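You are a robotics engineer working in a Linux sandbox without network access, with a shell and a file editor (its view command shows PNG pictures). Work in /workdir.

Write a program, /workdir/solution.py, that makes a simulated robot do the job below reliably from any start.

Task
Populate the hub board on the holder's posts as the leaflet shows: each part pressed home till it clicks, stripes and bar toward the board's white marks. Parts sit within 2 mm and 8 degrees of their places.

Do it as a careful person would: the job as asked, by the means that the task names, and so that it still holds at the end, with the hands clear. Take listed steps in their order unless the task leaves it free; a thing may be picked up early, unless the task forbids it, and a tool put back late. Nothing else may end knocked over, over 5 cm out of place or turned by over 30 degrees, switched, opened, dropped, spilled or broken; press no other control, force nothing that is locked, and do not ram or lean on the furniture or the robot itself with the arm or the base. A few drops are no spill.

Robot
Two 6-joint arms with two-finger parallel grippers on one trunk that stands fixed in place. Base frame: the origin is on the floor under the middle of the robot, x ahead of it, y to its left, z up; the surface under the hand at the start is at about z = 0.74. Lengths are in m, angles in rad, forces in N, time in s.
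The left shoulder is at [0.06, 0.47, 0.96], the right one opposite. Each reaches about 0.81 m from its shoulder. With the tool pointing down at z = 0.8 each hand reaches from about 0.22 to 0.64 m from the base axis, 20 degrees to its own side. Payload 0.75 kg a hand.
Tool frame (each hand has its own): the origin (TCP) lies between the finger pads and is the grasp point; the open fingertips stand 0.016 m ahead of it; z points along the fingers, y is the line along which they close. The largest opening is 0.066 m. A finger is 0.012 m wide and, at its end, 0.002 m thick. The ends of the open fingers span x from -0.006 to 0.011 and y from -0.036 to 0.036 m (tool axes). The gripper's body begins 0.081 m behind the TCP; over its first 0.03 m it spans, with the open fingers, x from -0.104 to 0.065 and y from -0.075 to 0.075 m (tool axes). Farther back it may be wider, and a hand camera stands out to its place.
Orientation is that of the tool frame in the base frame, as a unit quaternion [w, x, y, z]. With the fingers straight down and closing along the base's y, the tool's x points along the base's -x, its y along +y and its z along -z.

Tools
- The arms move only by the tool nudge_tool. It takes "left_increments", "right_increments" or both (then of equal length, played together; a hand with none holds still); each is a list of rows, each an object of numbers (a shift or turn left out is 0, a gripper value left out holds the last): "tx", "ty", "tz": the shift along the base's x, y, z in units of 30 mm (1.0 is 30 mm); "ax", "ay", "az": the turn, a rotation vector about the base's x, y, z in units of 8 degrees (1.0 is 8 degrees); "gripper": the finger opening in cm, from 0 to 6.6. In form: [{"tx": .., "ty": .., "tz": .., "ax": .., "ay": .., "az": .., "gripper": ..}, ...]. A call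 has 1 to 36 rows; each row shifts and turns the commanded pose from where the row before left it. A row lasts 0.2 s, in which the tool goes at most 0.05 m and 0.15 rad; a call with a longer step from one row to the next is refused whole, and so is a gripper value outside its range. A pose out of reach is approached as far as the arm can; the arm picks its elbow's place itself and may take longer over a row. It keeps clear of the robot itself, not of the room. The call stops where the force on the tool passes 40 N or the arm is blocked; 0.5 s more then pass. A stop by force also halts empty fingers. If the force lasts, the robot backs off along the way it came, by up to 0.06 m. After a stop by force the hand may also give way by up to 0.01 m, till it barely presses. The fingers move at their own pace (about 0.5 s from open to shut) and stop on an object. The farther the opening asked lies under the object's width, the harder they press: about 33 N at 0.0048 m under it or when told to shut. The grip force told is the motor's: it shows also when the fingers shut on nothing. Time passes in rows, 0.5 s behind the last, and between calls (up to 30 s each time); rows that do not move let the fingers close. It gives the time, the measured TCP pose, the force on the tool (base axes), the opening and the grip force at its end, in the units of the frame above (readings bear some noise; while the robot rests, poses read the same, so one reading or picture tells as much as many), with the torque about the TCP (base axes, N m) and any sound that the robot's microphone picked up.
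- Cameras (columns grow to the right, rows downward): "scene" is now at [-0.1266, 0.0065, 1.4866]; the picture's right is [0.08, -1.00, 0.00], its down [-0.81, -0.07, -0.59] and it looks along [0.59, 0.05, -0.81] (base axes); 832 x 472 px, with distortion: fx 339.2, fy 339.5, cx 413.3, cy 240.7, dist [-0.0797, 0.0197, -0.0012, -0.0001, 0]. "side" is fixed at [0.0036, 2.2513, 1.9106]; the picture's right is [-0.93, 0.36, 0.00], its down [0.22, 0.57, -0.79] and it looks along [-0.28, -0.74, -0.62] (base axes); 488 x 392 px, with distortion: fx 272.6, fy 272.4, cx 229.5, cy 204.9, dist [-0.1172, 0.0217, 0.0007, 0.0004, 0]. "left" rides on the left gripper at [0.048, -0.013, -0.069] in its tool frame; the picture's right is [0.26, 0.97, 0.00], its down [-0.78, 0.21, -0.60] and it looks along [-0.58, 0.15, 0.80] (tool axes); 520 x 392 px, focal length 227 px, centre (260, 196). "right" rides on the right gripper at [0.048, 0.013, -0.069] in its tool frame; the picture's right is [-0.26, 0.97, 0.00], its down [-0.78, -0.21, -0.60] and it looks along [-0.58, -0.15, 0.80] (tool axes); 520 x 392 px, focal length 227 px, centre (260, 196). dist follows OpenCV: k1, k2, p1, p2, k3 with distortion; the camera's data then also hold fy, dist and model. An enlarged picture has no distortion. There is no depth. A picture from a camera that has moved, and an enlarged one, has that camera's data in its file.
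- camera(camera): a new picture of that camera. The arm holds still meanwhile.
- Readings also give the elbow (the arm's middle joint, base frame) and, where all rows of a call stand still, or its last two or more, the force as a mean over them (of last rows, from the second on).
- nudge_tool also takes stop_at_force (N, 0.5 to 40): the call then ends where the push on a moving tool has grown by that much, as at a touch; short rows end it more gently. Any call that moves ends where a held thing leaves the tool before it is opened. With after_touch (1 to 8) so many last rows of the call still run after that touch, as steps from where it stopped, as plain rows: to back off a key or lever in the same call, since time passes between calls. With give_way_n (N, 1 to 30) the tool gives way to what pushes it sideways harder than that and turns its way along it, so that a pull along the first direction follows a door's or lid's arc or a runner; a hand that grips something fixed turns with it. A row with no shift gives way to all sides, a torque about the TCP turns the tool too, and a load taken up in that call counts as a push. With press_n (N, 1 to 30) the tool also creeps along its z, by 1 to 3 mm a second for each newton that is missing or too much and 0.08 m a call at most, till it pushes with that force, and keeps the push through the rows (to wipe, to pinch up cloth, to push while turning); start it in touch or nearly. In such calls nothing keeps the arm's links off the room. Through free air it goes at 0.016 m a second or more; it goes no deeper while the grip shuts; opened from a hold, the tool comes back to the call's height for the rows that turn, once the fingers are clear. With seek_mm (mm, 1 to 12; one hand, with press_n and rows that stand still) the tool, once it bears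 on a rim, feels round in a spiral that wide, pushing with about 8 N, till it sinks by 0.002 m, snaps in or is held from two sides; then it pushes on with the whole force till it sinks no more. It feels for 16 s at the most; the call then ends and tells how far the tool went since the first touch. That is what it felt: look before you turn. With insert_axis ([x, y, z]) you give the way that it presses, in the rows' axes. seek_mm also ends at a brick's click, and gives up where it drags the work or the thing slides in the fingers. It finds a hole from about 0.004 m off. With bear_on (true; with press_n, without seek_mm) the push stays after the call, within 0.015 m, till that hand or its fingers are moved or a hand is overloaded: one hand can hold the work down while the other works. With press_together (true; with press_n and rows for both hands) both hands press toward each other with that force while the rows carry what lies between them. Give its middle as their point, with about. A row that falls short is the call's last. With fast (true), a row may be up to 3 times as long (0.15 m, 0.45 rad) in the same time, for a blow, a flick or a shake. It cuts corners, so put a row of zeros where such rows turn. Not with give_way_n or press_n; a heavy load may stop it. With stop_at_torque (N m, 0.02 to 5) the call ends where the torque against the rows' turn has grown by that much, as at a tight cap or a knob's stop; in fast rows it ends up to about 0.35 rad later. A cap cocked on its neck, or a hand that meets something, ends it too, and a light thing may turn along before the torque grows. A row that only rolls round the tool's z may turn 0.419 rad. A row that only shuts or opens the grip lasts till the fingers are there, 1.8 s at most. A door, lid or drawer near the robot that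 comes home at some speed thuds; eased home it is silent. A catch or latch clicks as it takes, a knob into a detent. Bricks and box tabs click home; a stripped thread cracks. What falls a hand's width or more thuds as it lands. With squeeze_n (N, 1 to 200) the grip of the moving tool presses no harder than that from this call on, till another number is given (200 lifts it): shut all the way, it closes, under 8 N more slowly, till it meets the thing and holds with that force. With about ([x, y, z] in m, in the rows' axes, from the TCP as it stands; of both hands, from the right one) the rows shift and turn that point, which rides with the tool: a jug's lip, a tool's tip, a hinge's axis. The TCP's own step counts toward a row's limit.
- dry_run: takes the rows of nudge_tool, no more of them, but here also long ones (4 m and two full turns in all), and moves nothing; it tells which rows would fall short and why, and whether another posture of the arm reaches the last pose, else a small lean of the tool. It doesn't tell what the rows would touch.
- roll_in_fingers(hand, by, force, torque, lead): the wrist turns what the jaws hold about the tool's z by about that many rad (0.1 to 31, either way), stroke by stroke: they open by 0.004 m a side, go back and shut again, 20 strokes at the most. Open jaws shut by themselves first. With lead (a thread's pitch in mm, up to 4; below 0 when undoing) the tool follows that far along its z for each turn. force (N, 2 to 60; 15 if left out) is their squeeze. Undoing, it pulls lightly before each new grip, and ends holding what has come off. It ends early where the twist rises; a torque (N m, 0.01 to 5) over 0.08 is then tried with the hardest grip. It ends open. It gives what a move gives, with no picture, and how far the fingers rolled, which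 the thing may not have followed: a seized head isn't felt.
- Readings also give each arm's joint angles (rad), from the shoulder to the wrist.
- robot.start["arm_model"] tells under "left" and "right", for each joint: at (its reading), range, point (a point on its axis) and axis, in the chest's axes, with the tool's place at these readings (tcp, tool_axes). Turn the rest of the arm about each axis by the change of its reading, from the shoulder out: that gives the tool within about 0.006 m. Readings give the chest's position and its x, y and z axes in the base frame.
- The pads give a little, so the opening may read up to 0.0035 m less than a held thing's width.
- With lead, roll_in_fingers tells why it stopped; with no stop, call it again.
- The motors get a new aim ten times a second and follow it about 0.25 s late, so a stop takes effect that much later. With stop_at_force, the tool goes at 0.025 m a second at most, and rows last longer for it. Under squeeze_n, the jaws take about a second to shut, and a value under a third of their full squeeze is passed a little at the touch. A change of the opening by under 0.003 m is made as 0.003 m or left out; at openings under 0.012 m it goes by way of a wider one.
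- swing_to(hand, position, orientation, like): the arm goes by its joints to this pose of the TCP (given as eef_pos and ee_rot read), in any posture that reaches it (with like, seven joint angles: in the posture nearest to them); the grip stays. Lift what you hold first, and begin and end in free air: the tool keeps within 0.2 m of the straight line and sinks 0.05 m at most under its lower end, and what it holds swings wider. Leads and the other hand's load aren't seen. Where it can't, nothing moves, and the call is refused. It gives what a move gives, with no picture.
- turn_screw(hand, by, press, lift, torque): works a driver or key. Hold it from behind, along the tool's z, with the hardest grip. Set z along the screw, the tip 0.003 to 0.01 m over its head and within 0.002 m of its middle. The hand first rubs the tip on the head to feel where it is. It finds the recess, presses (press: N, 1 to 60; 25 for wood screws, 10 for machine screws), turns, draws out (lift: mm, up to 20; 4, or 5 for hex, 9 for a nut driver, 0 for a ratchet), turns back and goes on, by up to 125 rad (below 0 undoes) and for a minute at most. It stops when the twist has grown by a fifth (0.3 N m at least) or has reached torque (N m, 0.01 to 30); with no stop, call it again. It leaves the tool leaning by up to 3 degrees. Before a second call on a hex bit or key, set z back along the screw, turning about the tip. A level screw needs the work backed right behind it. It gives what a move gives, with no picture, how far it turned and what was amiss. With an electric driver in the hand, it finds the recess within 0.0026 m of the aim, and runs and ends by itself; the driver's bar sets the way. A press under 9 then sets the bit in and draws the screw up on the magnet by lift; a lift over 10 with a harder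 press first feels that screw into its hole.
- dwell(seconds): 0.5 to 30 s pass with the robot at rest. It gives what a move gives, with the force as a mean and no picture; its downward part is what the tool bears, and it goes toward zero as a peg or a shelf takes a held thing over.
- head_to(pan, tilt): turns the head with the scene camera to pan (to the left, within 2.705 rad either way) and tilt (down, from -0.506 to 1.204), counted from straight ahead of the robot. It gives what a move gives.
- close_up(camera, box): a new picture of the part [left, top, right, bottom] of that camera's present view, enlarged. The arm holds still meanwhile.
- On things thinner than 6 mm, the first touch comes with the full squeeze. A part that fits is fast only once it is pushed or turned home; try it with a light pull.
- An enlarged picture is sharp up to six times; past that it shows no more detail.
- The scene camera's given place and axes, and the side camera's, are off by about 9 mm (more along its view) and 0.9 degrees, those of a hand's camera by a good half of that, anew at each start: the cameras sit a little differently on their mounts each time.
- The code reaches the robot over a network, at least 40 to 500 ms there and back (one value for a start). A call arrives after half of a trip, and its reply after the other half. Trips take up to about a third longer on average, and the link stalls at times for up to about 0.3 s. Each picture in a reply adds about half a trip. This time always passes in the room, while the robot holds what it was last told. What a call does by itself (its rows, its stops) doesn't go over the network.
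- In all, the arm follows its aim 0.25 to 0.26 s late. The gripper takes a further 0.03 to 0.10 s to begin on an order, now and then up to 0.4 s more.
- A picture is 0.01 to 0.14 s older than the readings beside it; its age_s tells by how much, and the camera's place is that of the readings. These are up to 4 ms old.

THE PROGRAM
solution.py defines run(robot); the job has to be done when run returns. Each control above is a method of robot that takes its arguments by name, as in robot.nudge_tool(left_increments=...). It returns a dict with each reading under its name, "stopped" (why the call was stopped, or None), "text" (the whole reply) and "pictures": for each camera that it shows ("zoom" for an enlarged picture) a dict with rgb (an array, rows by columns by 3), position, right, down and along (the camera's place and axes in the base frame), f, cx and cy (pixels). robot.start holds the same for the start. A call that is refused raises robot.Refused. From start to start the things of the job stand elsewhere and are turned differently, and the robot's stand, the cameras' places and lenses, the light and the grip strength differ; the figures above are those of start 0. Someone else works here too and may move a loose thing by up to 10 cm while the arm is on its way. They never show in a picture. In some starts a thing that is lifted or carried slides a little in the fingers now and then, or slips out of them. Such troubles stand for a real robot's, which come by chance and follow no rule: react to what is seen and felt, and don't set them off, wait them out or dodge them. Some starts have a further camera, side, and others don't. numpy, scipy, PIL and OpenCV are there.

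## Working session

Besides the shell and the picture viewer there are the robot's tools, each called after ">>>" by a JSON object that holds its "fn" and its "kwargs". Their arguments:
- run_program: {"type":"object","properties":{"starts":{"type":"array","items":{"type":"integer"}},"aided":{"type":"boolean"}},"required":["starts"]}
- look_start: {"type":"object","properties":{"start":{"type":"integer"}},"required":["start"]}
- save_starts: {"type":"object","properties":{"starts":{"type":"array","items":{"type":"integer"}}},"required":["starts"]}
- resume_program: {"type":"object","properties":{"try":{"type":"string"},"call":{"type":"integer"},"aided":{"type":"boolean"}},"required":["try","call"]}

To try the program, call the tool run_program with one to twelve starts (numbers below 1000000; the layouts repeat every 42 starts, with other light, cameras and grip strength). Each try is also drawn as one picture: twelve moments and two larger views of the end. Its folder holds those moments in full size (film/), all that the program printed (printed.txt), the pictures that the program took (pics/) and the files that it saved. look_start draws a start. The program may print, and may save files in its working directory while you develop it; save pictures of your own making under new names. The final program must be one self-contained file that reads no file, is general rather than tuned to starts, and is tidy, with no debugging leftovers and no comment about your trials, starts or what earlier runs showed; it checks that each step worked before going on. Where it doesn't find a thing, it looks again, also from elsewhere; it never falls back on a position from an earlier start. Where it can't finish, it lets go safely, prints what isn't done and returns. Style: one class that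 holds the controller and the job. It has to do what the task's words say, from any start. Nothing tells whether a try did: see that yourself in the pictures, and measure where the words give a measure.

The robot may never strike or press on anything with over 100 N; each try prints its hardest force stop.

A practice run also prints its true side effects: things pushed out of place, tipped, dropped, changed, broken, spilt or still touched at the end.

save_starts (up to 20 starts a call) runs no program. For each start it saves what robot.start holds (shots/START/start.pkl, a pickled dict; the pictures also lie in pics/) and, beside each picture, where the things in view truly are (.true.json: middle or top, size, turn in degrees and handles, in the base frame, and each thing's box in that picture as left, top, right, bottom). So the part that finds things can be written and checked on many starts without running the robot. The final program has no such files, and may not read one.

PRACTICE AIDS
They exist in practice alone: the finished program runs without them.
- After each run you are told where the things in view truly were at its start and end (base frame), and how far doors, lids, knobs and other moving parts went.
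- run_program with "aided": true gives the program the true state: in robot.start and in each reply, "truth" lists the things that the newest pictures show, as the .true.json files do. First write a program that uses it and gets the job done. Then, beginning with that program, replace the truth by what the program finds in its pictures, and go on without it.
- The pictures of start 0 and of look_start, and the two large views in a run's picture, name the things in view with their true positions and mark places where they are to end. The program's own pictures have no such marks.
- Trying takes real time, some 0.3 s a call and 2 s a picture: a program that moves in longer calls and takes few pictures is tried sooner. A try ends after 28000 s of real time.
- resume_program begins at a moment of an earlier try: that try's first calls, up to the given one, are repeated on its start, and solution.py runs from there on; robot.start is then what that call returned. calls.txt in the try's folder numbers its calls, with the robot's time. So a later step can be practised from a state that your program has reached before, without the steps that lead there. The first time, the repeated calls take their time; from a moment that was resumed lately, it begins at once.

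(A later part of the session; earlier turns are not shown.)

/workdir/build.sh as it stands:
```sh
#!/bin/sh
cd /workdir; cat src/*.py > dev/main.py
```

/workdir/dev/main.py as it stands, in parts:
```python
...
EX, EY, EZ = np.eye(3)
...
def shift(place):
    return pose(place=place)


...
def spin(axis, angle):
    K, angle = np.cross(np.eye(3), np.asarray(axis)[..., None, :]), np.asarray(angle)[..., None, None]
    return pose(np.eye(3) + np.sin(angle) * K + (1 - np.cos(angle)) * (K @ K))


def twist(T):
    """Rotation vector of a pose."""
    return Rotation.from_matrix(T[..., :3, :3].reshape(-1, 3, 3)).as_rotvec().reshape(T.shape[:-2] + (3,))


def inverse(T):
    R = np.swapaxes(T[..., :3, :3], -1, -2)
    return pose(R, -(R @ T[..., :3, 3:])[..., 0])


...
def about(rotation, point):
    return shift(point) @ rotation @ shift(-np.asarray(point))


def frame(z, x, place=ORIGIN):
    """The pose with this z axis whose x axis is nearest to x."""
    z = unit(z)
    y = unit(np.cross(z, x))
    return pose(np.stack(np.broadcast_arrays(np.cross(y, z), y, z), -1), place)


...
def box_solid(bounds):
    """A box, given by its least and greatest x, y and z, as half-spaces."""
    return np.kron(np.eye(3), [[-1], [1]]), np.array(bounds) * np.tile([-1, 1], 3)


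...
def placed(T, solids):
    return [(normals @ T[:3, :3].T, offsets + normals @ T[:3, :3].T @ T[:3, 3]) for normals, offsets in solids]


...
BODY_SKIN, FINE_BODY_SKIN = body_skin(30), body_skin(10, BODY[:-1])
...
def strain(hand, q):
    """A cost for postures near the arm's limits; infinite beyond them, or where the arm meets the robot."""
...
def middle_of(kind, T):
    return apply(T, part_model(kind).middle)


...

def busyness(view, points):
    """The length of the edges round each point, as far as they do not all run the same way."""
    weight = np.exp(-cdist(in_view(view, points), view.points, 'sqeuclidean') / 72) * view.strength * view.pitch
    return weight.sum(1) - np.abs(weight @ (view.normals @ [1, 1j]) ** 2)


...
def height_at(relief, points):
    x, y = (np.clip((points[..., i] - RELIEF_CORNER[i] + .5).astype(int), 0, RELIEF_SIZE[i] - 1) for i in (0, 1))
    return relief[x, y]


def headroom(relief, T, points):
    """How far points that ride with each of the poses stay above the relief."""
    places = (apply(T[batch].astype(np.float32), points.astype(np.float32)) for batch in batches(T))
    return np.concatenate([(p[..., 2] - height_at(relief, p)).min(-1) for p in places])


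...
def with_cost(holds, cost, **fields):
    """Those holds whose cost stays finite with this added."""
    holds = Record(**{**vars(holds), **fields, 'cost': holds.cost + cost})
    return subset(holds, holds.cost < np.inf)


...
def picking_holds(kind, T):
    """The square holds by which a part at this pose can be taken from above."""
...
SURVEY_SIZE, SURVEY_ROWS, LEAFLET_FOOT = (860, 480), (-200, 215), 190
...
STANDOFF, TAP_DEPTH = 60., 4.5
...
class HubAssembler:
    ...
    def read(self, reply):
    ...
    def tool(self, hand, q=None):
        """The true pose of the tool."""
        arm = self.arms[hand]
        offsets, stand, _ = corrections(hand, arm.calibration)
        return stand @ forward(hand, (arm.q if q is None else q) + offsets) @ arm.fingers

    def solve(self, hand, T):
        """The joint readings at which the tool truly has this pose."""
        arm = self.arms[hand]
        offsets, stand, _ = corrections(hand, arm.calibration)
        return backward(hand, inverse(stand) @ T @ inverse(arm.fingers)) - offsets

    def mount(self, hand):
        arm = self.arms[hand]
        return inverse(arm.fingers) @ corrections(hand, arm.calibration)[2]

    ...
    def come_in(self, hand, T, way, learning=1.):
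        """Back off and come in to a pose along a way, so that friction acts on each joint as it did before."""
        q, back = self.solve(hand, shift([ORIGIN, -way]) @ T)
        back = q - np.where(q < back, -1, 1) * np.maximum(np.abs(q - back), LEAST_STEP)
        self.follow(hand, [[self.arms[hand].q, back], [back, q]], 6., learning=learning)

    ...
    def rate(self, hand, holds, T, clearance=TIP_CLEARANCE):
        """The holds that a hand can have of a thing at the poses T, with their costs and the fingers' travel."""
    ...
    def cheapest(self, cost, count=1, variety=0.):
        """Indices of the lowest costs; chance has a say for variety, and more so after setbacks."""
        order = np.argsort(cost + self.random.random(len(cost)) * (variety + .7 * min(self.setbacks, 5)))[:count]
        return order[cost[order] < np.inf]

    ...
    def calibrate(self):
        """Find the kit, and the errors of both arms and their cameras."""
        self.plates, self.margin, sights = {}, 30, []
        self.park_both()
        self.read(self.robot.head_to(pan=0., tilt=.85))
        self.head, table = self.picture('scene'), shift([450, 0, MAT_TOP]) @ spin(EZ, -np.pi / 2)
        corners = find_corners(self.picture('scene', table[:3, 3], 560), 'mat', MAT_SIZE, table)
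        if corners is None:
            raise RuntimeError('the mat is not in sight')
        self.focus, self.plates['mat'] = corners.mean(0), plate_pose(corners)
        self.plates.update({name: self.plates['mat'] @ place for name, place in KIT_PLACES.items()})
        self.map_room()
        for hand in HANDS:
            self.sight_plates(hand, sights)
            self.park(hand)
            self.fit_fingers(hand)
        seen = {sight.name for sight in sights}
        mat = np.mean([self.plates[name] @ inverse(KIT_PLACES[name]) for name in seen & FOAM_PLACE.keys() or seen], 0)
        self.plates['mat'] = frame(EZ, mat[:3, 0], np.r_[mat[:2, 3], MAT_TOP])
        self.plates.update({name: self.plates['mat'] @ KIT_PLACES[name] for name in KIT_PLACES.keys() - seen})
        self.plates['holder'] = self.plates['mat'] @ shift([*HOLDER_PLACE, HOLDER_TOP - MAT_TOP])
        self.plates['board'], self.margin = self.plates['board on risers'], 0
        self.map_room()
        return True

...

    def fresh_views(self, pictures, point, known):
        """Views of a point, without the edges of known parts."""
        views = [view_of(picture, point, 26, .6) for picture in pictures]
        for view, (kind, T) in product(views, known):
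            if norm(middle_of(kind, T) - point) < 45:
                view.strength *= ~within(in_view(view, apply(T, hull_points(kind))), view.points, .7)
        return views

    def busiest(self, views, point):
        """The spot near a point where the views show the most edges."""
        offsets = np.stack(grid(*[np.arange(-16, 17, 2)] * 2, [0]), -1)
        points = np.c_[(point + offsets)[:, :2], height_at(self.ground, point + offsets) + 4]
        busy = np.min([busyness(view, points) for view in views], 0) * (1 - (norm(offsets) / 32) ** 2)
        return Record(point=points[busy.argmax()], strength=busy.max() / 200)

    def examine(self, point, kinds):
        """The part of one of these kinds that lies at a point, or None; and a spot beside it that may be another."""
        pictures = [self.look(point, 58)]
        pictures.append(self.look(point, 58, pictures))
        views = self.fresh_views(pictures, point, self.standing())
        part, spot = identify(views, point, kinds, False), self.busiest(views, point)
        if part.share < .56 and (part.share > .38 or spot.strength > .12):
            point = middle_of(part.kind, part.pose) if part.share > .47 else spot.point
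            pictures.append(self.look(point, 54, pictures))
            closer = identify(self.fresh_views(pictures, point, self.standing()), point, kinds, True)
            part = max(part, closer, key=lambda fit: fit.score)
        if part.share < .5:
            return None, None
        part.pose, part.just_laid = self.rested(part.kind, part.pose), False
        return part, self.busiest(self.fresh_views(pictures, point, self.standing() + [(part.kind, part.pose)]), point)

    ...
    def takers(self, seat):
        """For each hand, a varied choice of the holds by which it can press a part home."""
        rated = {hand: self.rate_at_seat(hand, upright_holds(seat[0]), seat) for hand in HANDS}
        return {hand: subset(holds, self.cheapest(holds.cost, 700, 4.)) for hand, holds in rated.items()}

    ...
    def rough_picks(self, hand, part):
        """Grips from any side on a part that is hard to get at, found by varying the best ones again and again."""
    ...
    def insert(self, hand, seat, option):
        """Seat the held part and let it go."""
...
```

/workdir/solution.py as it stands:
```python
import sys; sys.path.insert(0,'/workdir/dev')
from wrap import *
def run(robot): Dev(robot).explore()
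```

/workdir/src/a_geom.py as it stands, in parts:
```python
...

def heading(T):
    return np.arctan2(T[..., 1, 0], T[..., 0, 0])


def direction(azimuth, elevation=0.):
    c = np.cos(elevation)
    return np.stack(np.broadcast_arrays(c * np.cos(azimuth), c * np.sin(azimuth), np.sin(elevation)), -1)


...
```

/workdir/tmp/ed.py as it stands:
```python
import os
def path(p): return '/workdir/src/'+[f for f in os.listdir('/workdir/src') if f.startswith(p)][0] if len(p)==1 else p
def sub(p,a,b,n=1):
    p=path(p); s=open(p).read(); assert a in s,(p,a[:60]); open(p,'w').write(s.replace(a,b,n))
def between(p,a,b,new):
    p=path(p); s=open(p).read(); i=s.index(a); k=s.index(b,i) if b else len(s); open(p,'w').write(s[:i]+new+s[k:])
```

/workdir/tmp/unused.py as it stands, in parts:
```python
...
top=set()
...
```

```bash
cd /workdir && python3 - <<'EOF'
import sys; sys.path.insert(0,'tmp')
from ed import *
s=open(path('a')).read(); i=s.index('def heading(T):'); k=s.index('def direction('); h=s[i:k]
between('a','def heading(T):','def direction(','')
open('dev/dbg.py','a').write(h)
s=open(path('f')).read(); i=s.index('    def fresh_views('); k=s.index('    def busiest(')
between('f','    def fresh_views(','    def busiest(','')
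f=''.join(l[4:] if l.startswith('    ') else l for l in s[i:k].splitlines(True)).replace('(self, ','(')
sub('c','def busyness(',f+'\ndef busyness(')
sub('f','self.fresh_views(','fresh_views(',9)
sub('e','''        self.read(self.robot.head_to(pan=0., tilt=.85))
''','''        self.read(self.robot.head_to(pan=(0., .2, -.2)[self.setbacks % 3], tilt=.85))
''')
sub('e',"table[:3, 3], 560)","table[:3, 3], 560 + 60 * self.setbacks)")
EOF
./build.sh; python3 tmp/unused.py; sed -n 26,235p src/a_geom.py; awk 'length>125 {print FILENAME":"FNR": "$0}' src/*.py
```

```text
unused top ['run']
square_holds unused {'holds'}
unused def run
key free {'scale'}
unused def __init__
plates free {'rough'}
misfit free {'plates', 'spread', 'names', 'sights'}
known free {'self', 'kind'}
postures free {'self', 'standoff'}
attr never read set()
fields never read set()
lines 2527 Counter({120: 57, 130: 8, 140: 2})
# ---------------------------------------------------------------- poses

EX, EY, EZ = np.eye(3)
ORIGIN = np.zeros(3)


def norm(v):
    return np.linalg.norm(v, axis=-1)


def unit(v):
    return np.asarray(v) / (norm(v)[..., None] + 1e-9)


def pose(rotation=np.eye(3), place=ORIGIN):
    out = np.zeros(np.broadcast_shapes(np.shape(rotation)[:-2], np.shape(place)[:-1]) + (4, 4))
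    out[..., :3, :3], out[..., :3, 3], out[..., 3, 3] = rotation, place, 1
    return out


def shift(place):
    return pose(place=place)


def turn(vector):
    """Rotation by a rotation vector."""
    return spin(unit(vector), norm(vector))


def spin(axis, angle):
    K, angle = np.cross(np.eye(3), np.asarray(axis)[..., None, :]), np.asarray(angle)[..., None, None]
    return pose(np.eye(3) + np.sin(angle) * K + (1 - np.cos(angle)) * (K @ K))


def twist(T):
    """Rotation vector of a pose."""
    return Rotation.from_matrix(T[..., :3, :3].reshape(-1, 3, 3)).as_rotvec().reshape(T.shape[:-2] + (3,))


def inverse(T):
    R = np.swapaxes(T[..., :3, :3], -1, -2)
    return pose(R, -(R @ T[..., :3, 3:])[..., 0])


def apply(T, points):
    """A point, or a list of points, under each of the poses."""
    points = np.asarray(points)
    if points.ndim == 1:
        return T[..., :3, :3] @ points + T[..., :3, 3]
    return points @ np.swapaxes(T[..., :3, :3], -1, -2) + T[..., None, :3, 3]


def about(rotation, point):
    return shift(point) @ rotation @ shift(-np.asarray(point))


def frame(z, x, place=ORIGIN):
    """The pose with this z axis whose x axis is nearest to x."""
    z = unit(z)
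    y = unit(np.cross(z, x))
    return pose(np.stack(np.broadcast_arrays(np.cross(y, z), y, z), -1), place)


def direction(azimuth, elevation=0.):
    c = np.cos(elevation)
    return np.stack(np.broadcast_arrays(c * np.cos(azimuth), c * np.sin(azimuth), np.sin(elevation)), -1)


def grid(*axes):
    """All combinations of the axes' values, one array for each axis."""
    return [a.ravel() for a in np.meshgrid(*axes, indexing='ij')]


def batches(stack, size=256):
    """Slices that cut a long stack into pieces which take little memory to work on."""
    return [slice(first, first + size) for first in range(0, max(len(stack), 1), size)]


# ---------------------------------------------------------------- the arms

HANDS = ('left', 'right')
OTHER = {'left': 'right', 'right': 'left'}
SIDE = {'left': 1, 'right': -1}
SHOULDER = {h: np.array([60., 470. * SIDE[h], 960.]) for h in HANDS}
SENSE = {'left': np.array([-1., 1, 1, -1, 1, -1]), 'right': np.ones(6)}
UPPER_ARM, FOREARM, WRIST_TO_TCP, ELBOW_OFFSET = 305.8, 300., 199.7, .1961
JOINT_LOW = np.array([-3., -1.75, .5, -2.95, .2, -2.95])
JOINT_HIGH = np.array([3., 1.19, 2.9, 2.95, 2.05, 2.95])
SLACK = np.array([2.5, 14.7, 6.3, 2.9, 2.9, 3.]) * 1e-3     # how far friction holds a joint behind its aim
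PLATFORM = (216., 868.)                                     # its front and its top, with the robot's margin
STIFFNESS = np.array([170., 240, 330, 70, 170, 30]) * 1e3
SAG_LOAD = np.array([0, 11., 4, 5, 5, 0])                   # the weight at the hand that each joint gives way to
CAMERA = {h: frame([-.5772, .1532 * s, .8021], [.2566 * s, .9665, 0], [47.8, -12.9 * s, -69.2])
          for h, s in SIDE.items()}
FOCAL, PICTURE = 227.4, np.array([520., 392.])


def chain(hand, q):
    """Nominal pose of the tool, and the axes and origins of the joints."""
    q = q * SENSE[hand]
    base = spin(EZ, q[..., 0])
    fore = base @ spin(EY, q[..., 1] + q[..., 2])
    roll = fore @ spin(EZ, q[..., 3])
    tool = roll @ spin(EY, q[..., 4]) @ spin(EZ, q[..., 5])
    elbow = SHOULDER[hand] + UPPER_ARM * (base @ spin(EY, q[..., 1] + ELBOW_OFFSET))[..., :3, 2]
    wrist = elbow + FOREARM * fore[..., :3, 2]
    tool[..., :3, 3] = wrist + WRIST_TO_TCP * tool[..., :3, 2]
    axes = [T[..., :3, i] for T, i in zip((base, base, base, fore, roll, tool), (2, 1, 1, 2, 1, 2))]
    origins = np.broadcast_arrays(SHOULDER[hand], SHOULDER[hand], elbow, wrist, wrist, wrist)
    return tool, np.stack(axes, -2) * SENSE[hand][:, None], np.stack(origins, -2)


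def forward(hand, q):
    return chain(hand, q)[0]


def jacobian(hand, q, point=ORIGIN):
    tool, axes, origins = chain(hand, q)
    return np.swapaxes(np.concatenate([np.cross(axes, apply(tool, point)[..., None, :] - origins), axes], -1), -1, -2)


def commanded(hand, aims):
    """The poses to command so that the soft joints, under the arm's weight, pull toward these angles."""
    return forward(hand, aims + SAG_LOAD * jacobian(hand, aims, -130 * EZ)[..., 2, :] / STIFFNESS)


def backward(hand, T):
    """Nominal joint angles for a pose of the tool; the arm is stretched where that is too far."""
    w = apply(T, -WRIST_TO_TCP * EZ) - SHOULDER[hand]
    d = norm(w)
    pan, dip = np.arctan2(w[..., 1], w[..., 0]), np.arctan2(norm(w[..., :2]), w[..., 2])
    upper, fore = (np.arccos(np.clip((a * a + d * d - b * b) / (2 * a * d), -1, 1))
                   for a, b in ((UPPER_ARM, FOREARM), (FOREARM, UPPER_ARM)))
    M = inverse(spin(EZ, pan) @ spin(EY, dip + fore)) @ T
    return SENSE[hand] * np.stack([
        pan, dip - upper - ELBOW_OFFSET, fore + upper + ELBOW_OFFSET, np.arctan2(M[..., 1, 2], M[..., 0, 2]),
        np.arccos(np.clip(M[..., 2, 2], -1, 1)), np.arctan2(M[..., 2, 1], -M[..., 2, 0])], -1)


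def sharpen(hand, q, q_doubt, T, turn_doubt):
    """Roughly known joint angles, improved by a reading of the tool's nominal pose."""
    seen, weight = forward(hand, q), np.repeat([20, 1 / turn_doubt], 3)
    error = np.r_[T[:3, 3] - seen[:3, 3], twist(T @ inverse(seen))]
    A = jacobian(hand, q) * weight[:, None]
    return q + np.linalg.solve(A.T @ A + np.eye(6) / q_doubt ** 2, A.T @ (error * weight))


def eased(hand, path, pace):
    """Steps of at most pace mm along a path of joint angles, starting and ending gently."""
    T = forward(hand, path)
    rows = np.max([norm(np.diff(T[:, :3, 3], axis=0)) / pace, norm(twist(T[1:] @ inverse(T[:-1]))) / .12,
                   np.abs(np.diff(path, axis=0)).max(1) / .22], 0)
    rows = np.r_[0, np.cumsum(rows + 1e-9)]
    count = int(rows[-1] + 2 * min(rows[-1], 1)) + 1
    speed = np.minimum(np.minimum(np.arange(count), np.arange(count)[::-1]) * .4 + .25, 1)
    return np.stack([np.interp(np.cumsum(speed) / speed.sum() * rows[-1], rows, joint) for joint in path.T], -1)


def corrections(hand, x):
    """Joint offsets, true stand of the arm and true camera mount from 18 calibration values."""
    stand = shift(x[..., 15:18]) @ about(turn(x[..., 12:15]), SHOULDER[hand])
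    mount = shift(x[..., 9:12]) @ about(turn(x[..., 6:9]), CAMERA[hand][:3, 3]) @ CAMERA[hand]
    return x[..., :6], stand, mount


def camera_pose(hand, q, x):
    offsets, stand, mount = corrections(hand, x)
    return stand @ forward(hand, q + offsets) @ mount


CALIBRATION_SPREAD = np.r_[[.015] * 3, [.06] * 3, [.008] * 3, [6.] * 3, [.008] * 3, [7.] * 3]

# ---------------------------------------------------------------- the gripper's shape, in the tool's frame

TIP_LOW, TIP_HIGH, TIP_END, TIP_THICK = -1.4, 8.6, 16.1, 1.75
FLARE_LOW, FLARE_HIGH, FLARE_INNER, FLARE_OUTER = .41, .21, .105, .40
TIP = np.array([(TIP_LOW + TIP_HIGH) / 2, 0, TIP_END])
BODY = ((-27, 29, -75, 75, -101, -71), (-104, -56, -22, 22, -138, -91), (-113, -27, -22, 22, -126, -91),
        (29, 65, -24, 24, -100, -66), (-45, 45, -36, 36, -215, -101))
BALLS = np.array([(4, 0, 8, 14), (2, 0, -15, 26), (0, 0, -48, 42), (50, 0, -80, 26), (-85, 0, -113, 38),
                  (-45, 0, -110, 30), (0, 0, -135, 48), (0, 0, -195, 48)]
                 + [(0, y, -86, 33) for y in (-58, -20, 20, 58)], float)


def finger_point(side, gap, across, outward, back):
    """A point of a finger: across and outward run from 0 to 1, back counts mm from its end."""
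    low, high = TIP_LOW - FLARE_LOW * back, TIP_HIGH + FLARE_HIGH * back + .11 * np.maximum(back - 20, 0)
    inner, outer = FLARE_INNER * back, TIP_THICK + FLARE_OUTER * back
    y = side * (gap / 2 + inner + outward * (outer - inner))
    return np.stack(np.broadcast_arrays(low + across * (high - low), y, TIP_END - back), -1)


def finger_solids(gap, travel=0.):
    """Both fingers as half-spaces n.p <= c, swept from gap to gap + travel."""
    solids = []
    for side in (-1, 1):
        normals = unit([(0, 0, 1), (-1, 0, FLARE_LOW), (1, 0, FLARE_HIGH + .04), (0, -side, -FLARE_INNER),
                        (0, side, FLARE_OUTER), (0, 0, -1)])
        points = [(0, 0, TIP_END), (TIP_LOW, 0, TIP_END), (TIP_HIGH, 0, TIP_END), (0, side * gap / 2, TIP_END),
                  (0, side * ((gap + travel) / 2 + TIP_THICK), TIP_END), (0, 0, -72)]
        solids.append((normals, (normals * points).sum(1)))
    return solids


def box_solid(bounds):
    """A box, given by its least and greatest x, y and z, as half-spaces."""
    return np.kron(np.eye(3), [[-1], [1]]), np.array(bounds) * np.tile([-1, 1], 3)


BODY_SOLIDS = [box_solid(bounds) for bounds in BODY]
src/b_kit.py:152:         paint = [('green', 8, faces((width - 3, depth, card[2]), CHIP_SPACER * EZ)), ('white', 25, bar), ('dim', 25, bar * [-1, 1, 1, 1, 1, 1])]
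src/b_kit.py:260:     return (spin(EZ, np.arange(45) * 2 * np.pi / 45)[:, None] @ inverse(frame(up, np.roll(up, 1, 1) + .01))).reshape(-1, 4, 4)
src/c_vision.py:258:         templates.append(sparse.csr_matrix((weight[i, j].astype(np.float32), (i, (way * n + y) * n + x)), (len(uv), 8 * n * n)))
src/c_vision.py:408:     contours = [c[:, 0] for c in cv2.findContours(mask, cv2.RETR_EXTERNAL, cv2.CHAIN_APPROX_SIMPLE)[0] if cv2.contourArea(c) > 1500]
src/d_plan.py:151:     holds = with_cost(holds, np.where((tools[:, 2, 2] < -.45) & (np.abs(tools[:, 2, 1]) < .6), 4 * tools[:, 2, 1] ** 2, np.inf))
src/e_job.py:324:         azimuth, elevation, distance, roll = grid(np.arange(24) * np.pi / 12, elevations, distances, np.arange(8) * np.pi / 4)
src/e_job.py:327:         tools = frame(-way, direction(azimuth + np.pi / 2), eyes) @ spin(EZ, roll) @ spin(EX, -.4) @ inverse(self.mount(hand))
src/f_find.py:90:             if part.just_laid or map_coordinates(change, [[v + SURVEY_SIZE[1] / 2], [u + SURVEY_SIZE[0] / 2]], order=1) < .09:
src/g_parts.py:84:         return [seat for step in STEPS for seat in sorted(step, key=lambda seat: abs(side - seat[1])) if seat not in self.filled]
src/g_parts.py:117:             plans += [Record(cost=cost[i], hand=hand, part=part, pick=subset(picks, i), rough=False) for i in self.cheapest(cost)]
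src/g_parts.py:129:                 picks = self.rough_picks(hand, part) if rough else self.rate(hand, picking_holds(part.kind, part.pose), part.pose)
src/g_parts.py:162:             (near, near_cost), (far, far_cost) = (self.in_free_air(hand, tools @ shift(-back * EZ)) for back in (0, standoff))
src/g_parts.py:184:         room = np.cumprod((rise < .5).all(2), 1).sum(1) * (height_at(self.ground, around[:, :2]) > places[:, 2, None, None] - .5).all((1, 2))
src/g_parts.py:209:         T = shift(middle_of(part.kind, fit.pose) - point) @ about(spin(EZ, twist(fit.pose @ inverse(part.pose))[2]), point) @ pick.tool
src/g_parts.py:243:             clear = (strain(hand, q) < np.inf) & (headroom(self.reliefs[3], tools, BODY_SKIN) > 0) & (np.abs(q - q[0]).max(1) < 1)
src/g_parts.py:256:             T = np.tile(shift(place - middle_of(part.kind, attitudes) * [1, 1, 0] - np.outer(lowest, EZ)) @ attitudes, (3, 1, 1))
src/g_parts.py:267:         seat = max((seat for seat in self.open_seats() + SEATS if seat[0] == part.kind), key=lambda seat: seat not in self.filled)
src/g_parts.py:304:         cost += 3 * norm(twist(inverse(goal) @ T @ inverse(takers.hold))) + strain(taker, self.solve(taker, T @ inverse(takers.hold)))
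src/g_parts.py:311:         self.arms[taker].part = Record(kind=part.kind, hold=inverse(self.tool(taker)) @ T, known=None, pins_seen=part.pins_seen)
src/g_parts.py:330:         body = placed(self.tool(hand) @ arm.part.hold, [box_solid(np.array([-width, width, -depth, depth, 0, 2 * height]) / 2)])
src/g_parts.py:355:             self.come_in(hand, shift(aside + (length - TAP_DEPTH) * EZ) @ home @ inverse(arm.part.hold), -(TAP_DEPTH + 4) * EZ, 0)
src/g_parts.py:395:         A part that stands in its holes but resists is gripped anew, so that it can straighten, and at last pressed on its top.
```

```bash
cd /workdir && cp dev/main.py tmp/before_wrap.py && cat > tmp/e51.py <<'EOF'
import sys; sys.path.insert(0,'tmp')
from ed import *
sub('b',"""CHIP_SPACER * EZ)), ('white', 25, bar), ('dim'""","""CHIP_SPACER * EZ)),
                 ('white', 25, bar), ('dim'""")
sub('b',"""    return (spin(EZ, np.arange(45) * 2 * np.pi / 45)[:, None] @ inverse(frame(up, np.roll(up, 1, 1) + .01))).reshape(-1, 4, 4)""",
"""    headings = spin(EZ, np.arange(45) * 2 * np.pi / 45)
    return (headings[:, None] @ inverse(frame(up, np.roll(up, 1, 1) + .01))).reshape(-1, 4, 4)""")
sub('c',"""(i, (way * n + y) * n + x)), (len(uv), 8 * n * n)))""","""(i, (way * n + y) * n + x)),
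                                           (len(uv), 8 * n * n)))""")
sub('c',"""cv2.CHAIN_APPROX_SIMPLE)[0] if cv2.contourArea""","""cv2.CHAIN_APPROX_SIMPLE)[0]
                if cv2.contourArea""")
sub('d',"""    holds = with_cost(holds, np.where((tools[:, 2, 2] < -.45) & (np.abs(tools[:, 2, 1]) < .6), 4 * tools[:, 2, 1] ** 2, np.inf))""",
"""    downward = (tools[:, 2, 2] < -.45) & (np.abs(tools[:, 2, 1]) < .6)
    holds = with_cost(holds, np.where(downward, 4 * tools[:, 2, 1] ** 2, np.inf))""")
sub('e',"""elevations, distances, np.arange(8) * np.pi / 4)""","""elevations, distances,
                                                  np.arange(8) * np.pi / 4)""")
sub('e',"""        tools = frame(-way, direction(azimuth + np.pi / 2), eyes) @ spin(EZ, roll) @ spin(EX, -.4) @ inverse(self.mount(hand))""",
"""        cameras = frame(-way, direction(azimuth + np.pi / 2), eyes) @ spin(EZ, roll) @ spin(EX, -.4)
        tools = cameras @ inverse(self.mount(hand))""")
sub('f',"""            if part.just_laid or map_coordinates(change, [[v + SURVEY_SIZE[1] / 2], [u + SURVEY_SIZE[0] / 2]], order=1) < .09:""",
"""            cell = [[v + SURVEY_SIZE[1] / 2], [u + SURVEY_SIZE[0] / 2]]
            if part.just_laid or map_coordinates(change, cell, order=1) < .09:""")
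sub('g',"""abs(side - seat[1])) if seat not in""","""abs(side - seat[1]))
                if seat not in""")
sub('g',"""rough=False) for i in self.cheapest(cost)]""","""rough=False)
                      for i in self.cheapest(cost)]""")
sub('g',"""picks = self.rough_picks(hand, part) if rough else self.rate(hand, picking_holds(part.kind, part.pose), part.pose)""",
"""picks = (self.rough_picks(hand, part) if rough
                         else self.rate(hand, picking_holds(part.kind, part.pose), part.pose))""")
sub('g',"""shift(-back * EZ)) for back in (0, standoff))""","""shift(-back * EZ))
                                                  for back in (0, standoff))""")
sub('g',"""        room = np.cumprod((rise < .5).all(2), 1).sum(1) * (height_at(self.ground, around[:, :2]) > places[:, 2, None, None] - .5).all((1, 2))""",
"""        level = (height_at(self.ground, around[:, :2]) > places[:, 2, None, None] - .5).all((1, 2))
        room = np.cumprod((rise < .5).all(2), 1).sum(1) * level""")
sub('g',"""        T = shift(middle_of(part.kind, fit.pose) - point) @ about(spin(EZ, twist(fit.pose @ inverse(part.pose))[2]), point) @ pick.tool""",
"""        turned = about(spin(EZ, twist(fit.pose @ inverse(part.pose))[2]), point)
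        T = shift(middle_of(part.kind, fit.pose) - point) @ turned @ pick.tool""")
sub('g',"""            clear = (strain(hand, q) < np.inf) & (headroom(self.reliefs[3], tools, BODY_SKIN) > 0) & (np.abs(q - q[0]).max(1) < 1)""",
"""            clear = ((strain(hand, q) < np.inf) & (np.abs(q - q[0]).max(1) < 1)
                     & (headroom(self.reliefs[3], tools, BODY_SKIN) > 0))""")
sub('g',"""            T = np.tile(shift(place - middle_of(part.kind, attitudes) * [1, 1, 0] - np.outer(lowest, EZ)) @ attitudes, (3, 1, 1))""",
"""            T = shift(place - middle_of(part.kind, attitudes) * [1, 1, 0] - np.outer(lowest, EZ)) @ attitudes
            T = np.tile(T, (3, 1, 1))""")
sub('g',"""if seat[0] == part.kind), key=lambda seat: seat not in self.filled)""","""if seat[0] == part.kind),
                   key=lambda seat: seat not in self.filled)""")
sub('g',"""inverse(takers.hold))) + strain(taker, self.solve(taker, T @ inverse(takers.hold)))""","""inverse(takers.hold)))
        cost += strain(taker, self.solve(taker, T @ inverse(takers.hold)))""")
sub('g',"""@ T, known=None, pins_seen=part.pins_seen)""","""@ T, known=None,
                                       pins_seen=part.pins_seen)""")
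sub('g',"""        body = placed(self.tool(hand) @ arm.part.hold, [box_solid(np.array([-width, width, -depth, depth, 0, 2 * height]) / 2)])""",
"""        bounds = np.array([-width, width, -depth, depth, 0, 2 * height]) / 2
        body = placed(self.tool(hand) @ arm.part.hold, [box_solid(bounds)])""")
sub('g',"""            self.come_in(hand, shift(aside + (length - TAP_DEPTH) * EZ) @ home @ inverse(arm.part.hold), -(TAP_DEPTH + 4) * EZ, 0)""",
"""            goal = shift(aside + (length - TAP_DEPTH) * EZ) @ home @ inverse(arm.part.hold)
            self.come_in(hand, goal, -(TAP_DEPTH + 4) * EZ, 0)""")
sub('g',"""so that it can straighten, and at last pressed on its top.""","""so that it can straighten, and at last pressed
        on its top.""")
EOF
python3 tmp/e51.py && ./build.sh && python3 tmp/unused.py | head -3 && python3 tmp/m1.py | head -14 && cp dev/main.py solution.py && cp solution.py tmp/solution_051.py && grep -n "open(\|pickle\|truth\|print(" solution.py; rm runs/050_*/p0*.pkl
```

```text
unused top ['run']
square_holds unused {'holds'}
unused def run
[(67, [272.0, -371.0, 946.0]), (70, [382.0, 9.0, 754.0]), (72, [382.0, 9.0, 754.0]), (73, [347.0, 20.0, 754.0]), (75, [347.0, 20.0, 754.0]), (76, [337.0, -15.0, 754.0]), (78, [337.0, -15.0, 754.0]), (80, [343.0, -65.0, 754.0])]
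main_old identify              217 MB 2.75 s
    large_cap 13.36 0.585 [ 276.05 -366.92  938.56]
main identify                   26 MB 2.34 s
    large_cap 13.36 0.585 [ 276.05 -366.92  938.56]
main_old identify              217 MB 3.38 s
    fuse 38.53 0.67 [382.32   5.58 749.04]
main identify                   26 MB 3.20 s
    fuse 38.53 0.67 [382.32   5.58 749.04]
main_old identify              323 MB 9.31 s
    fuse 44.56 0.749 [344.81  19.1  753.43]
main identify                   39 MB 8.31 s
    fuse 44.56 0.749 [344.81  19.1  753.43]
takers small_cap                10 MB 0.09 s
1009:def footprint(T, size):
1431:                raise_relief(ground, footprint(self.plates[name], size), self.plates[name][2, 3])
1437:            things += [(footprint(mat @ shift([0, foot + 100 + step, 0]), (520, 200)), 790 + 2.5 * step)
1439:            things += [(footprint(mat @ shift([*place, 0]), RISER_SIZE), BOARD_ON_RISERS - 1) for place in RISER_PLACES]
1442:            things += [(footprint(self.plates['holder'] @ shift(post), (5, 5)), BOARD_ON_POSTS + 4) for post in POSTS]
1443:            things += [(footprint(board @ shift([x, y, 0]), (2 * a, 2 * b)), board[2, 3] + top)
1574:        seen, expected = find_corners(picture, 'mat', MAT_SIZE, mat), footprint(mat, MAT_SIZE)
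2136:        taken = (within(footprint(self.plates['holder'], HOLDER_SIZE)[:, :2], places[:, :2], 14)
2539:            print(f"Not done, as {trouble}: {', '.join(seat[0] for seat in SEATS if seat not in self.filled)}.")
2544:            print(f'The hands are not clear, as {trouble}.')
```

```bash
cd /workdir && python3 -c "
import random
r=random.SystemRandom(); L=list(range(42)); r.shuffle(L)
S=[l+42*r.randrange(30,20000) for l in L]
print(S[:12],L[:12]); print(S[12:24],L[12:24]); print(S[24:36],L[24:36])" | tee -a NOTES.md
```

```text
[199589, 140958, 803539, 824602, 610882, 163351, 678041, 166969, 224045, 303800, 730159, 641991] [5, 6, 37, 16, 34, 13, 35, 19, 17, 14, 31, 21]
[746840, 522885, 233559, 740366, 741488, 685504, 672448, 681937, 585479, 94006, 328486, 680576] [38, 27, 39, 32, 20, 22, 28, 25, 41, 10, 4, 8]
[752403, 129425, 530164, 286392, 64410, 154253, 630591, 50174, 535770, 646644, 730053, 499581] [15, 23, 40, 36, 24, 29, 3, 26, 18, 12, 9, 33]
```

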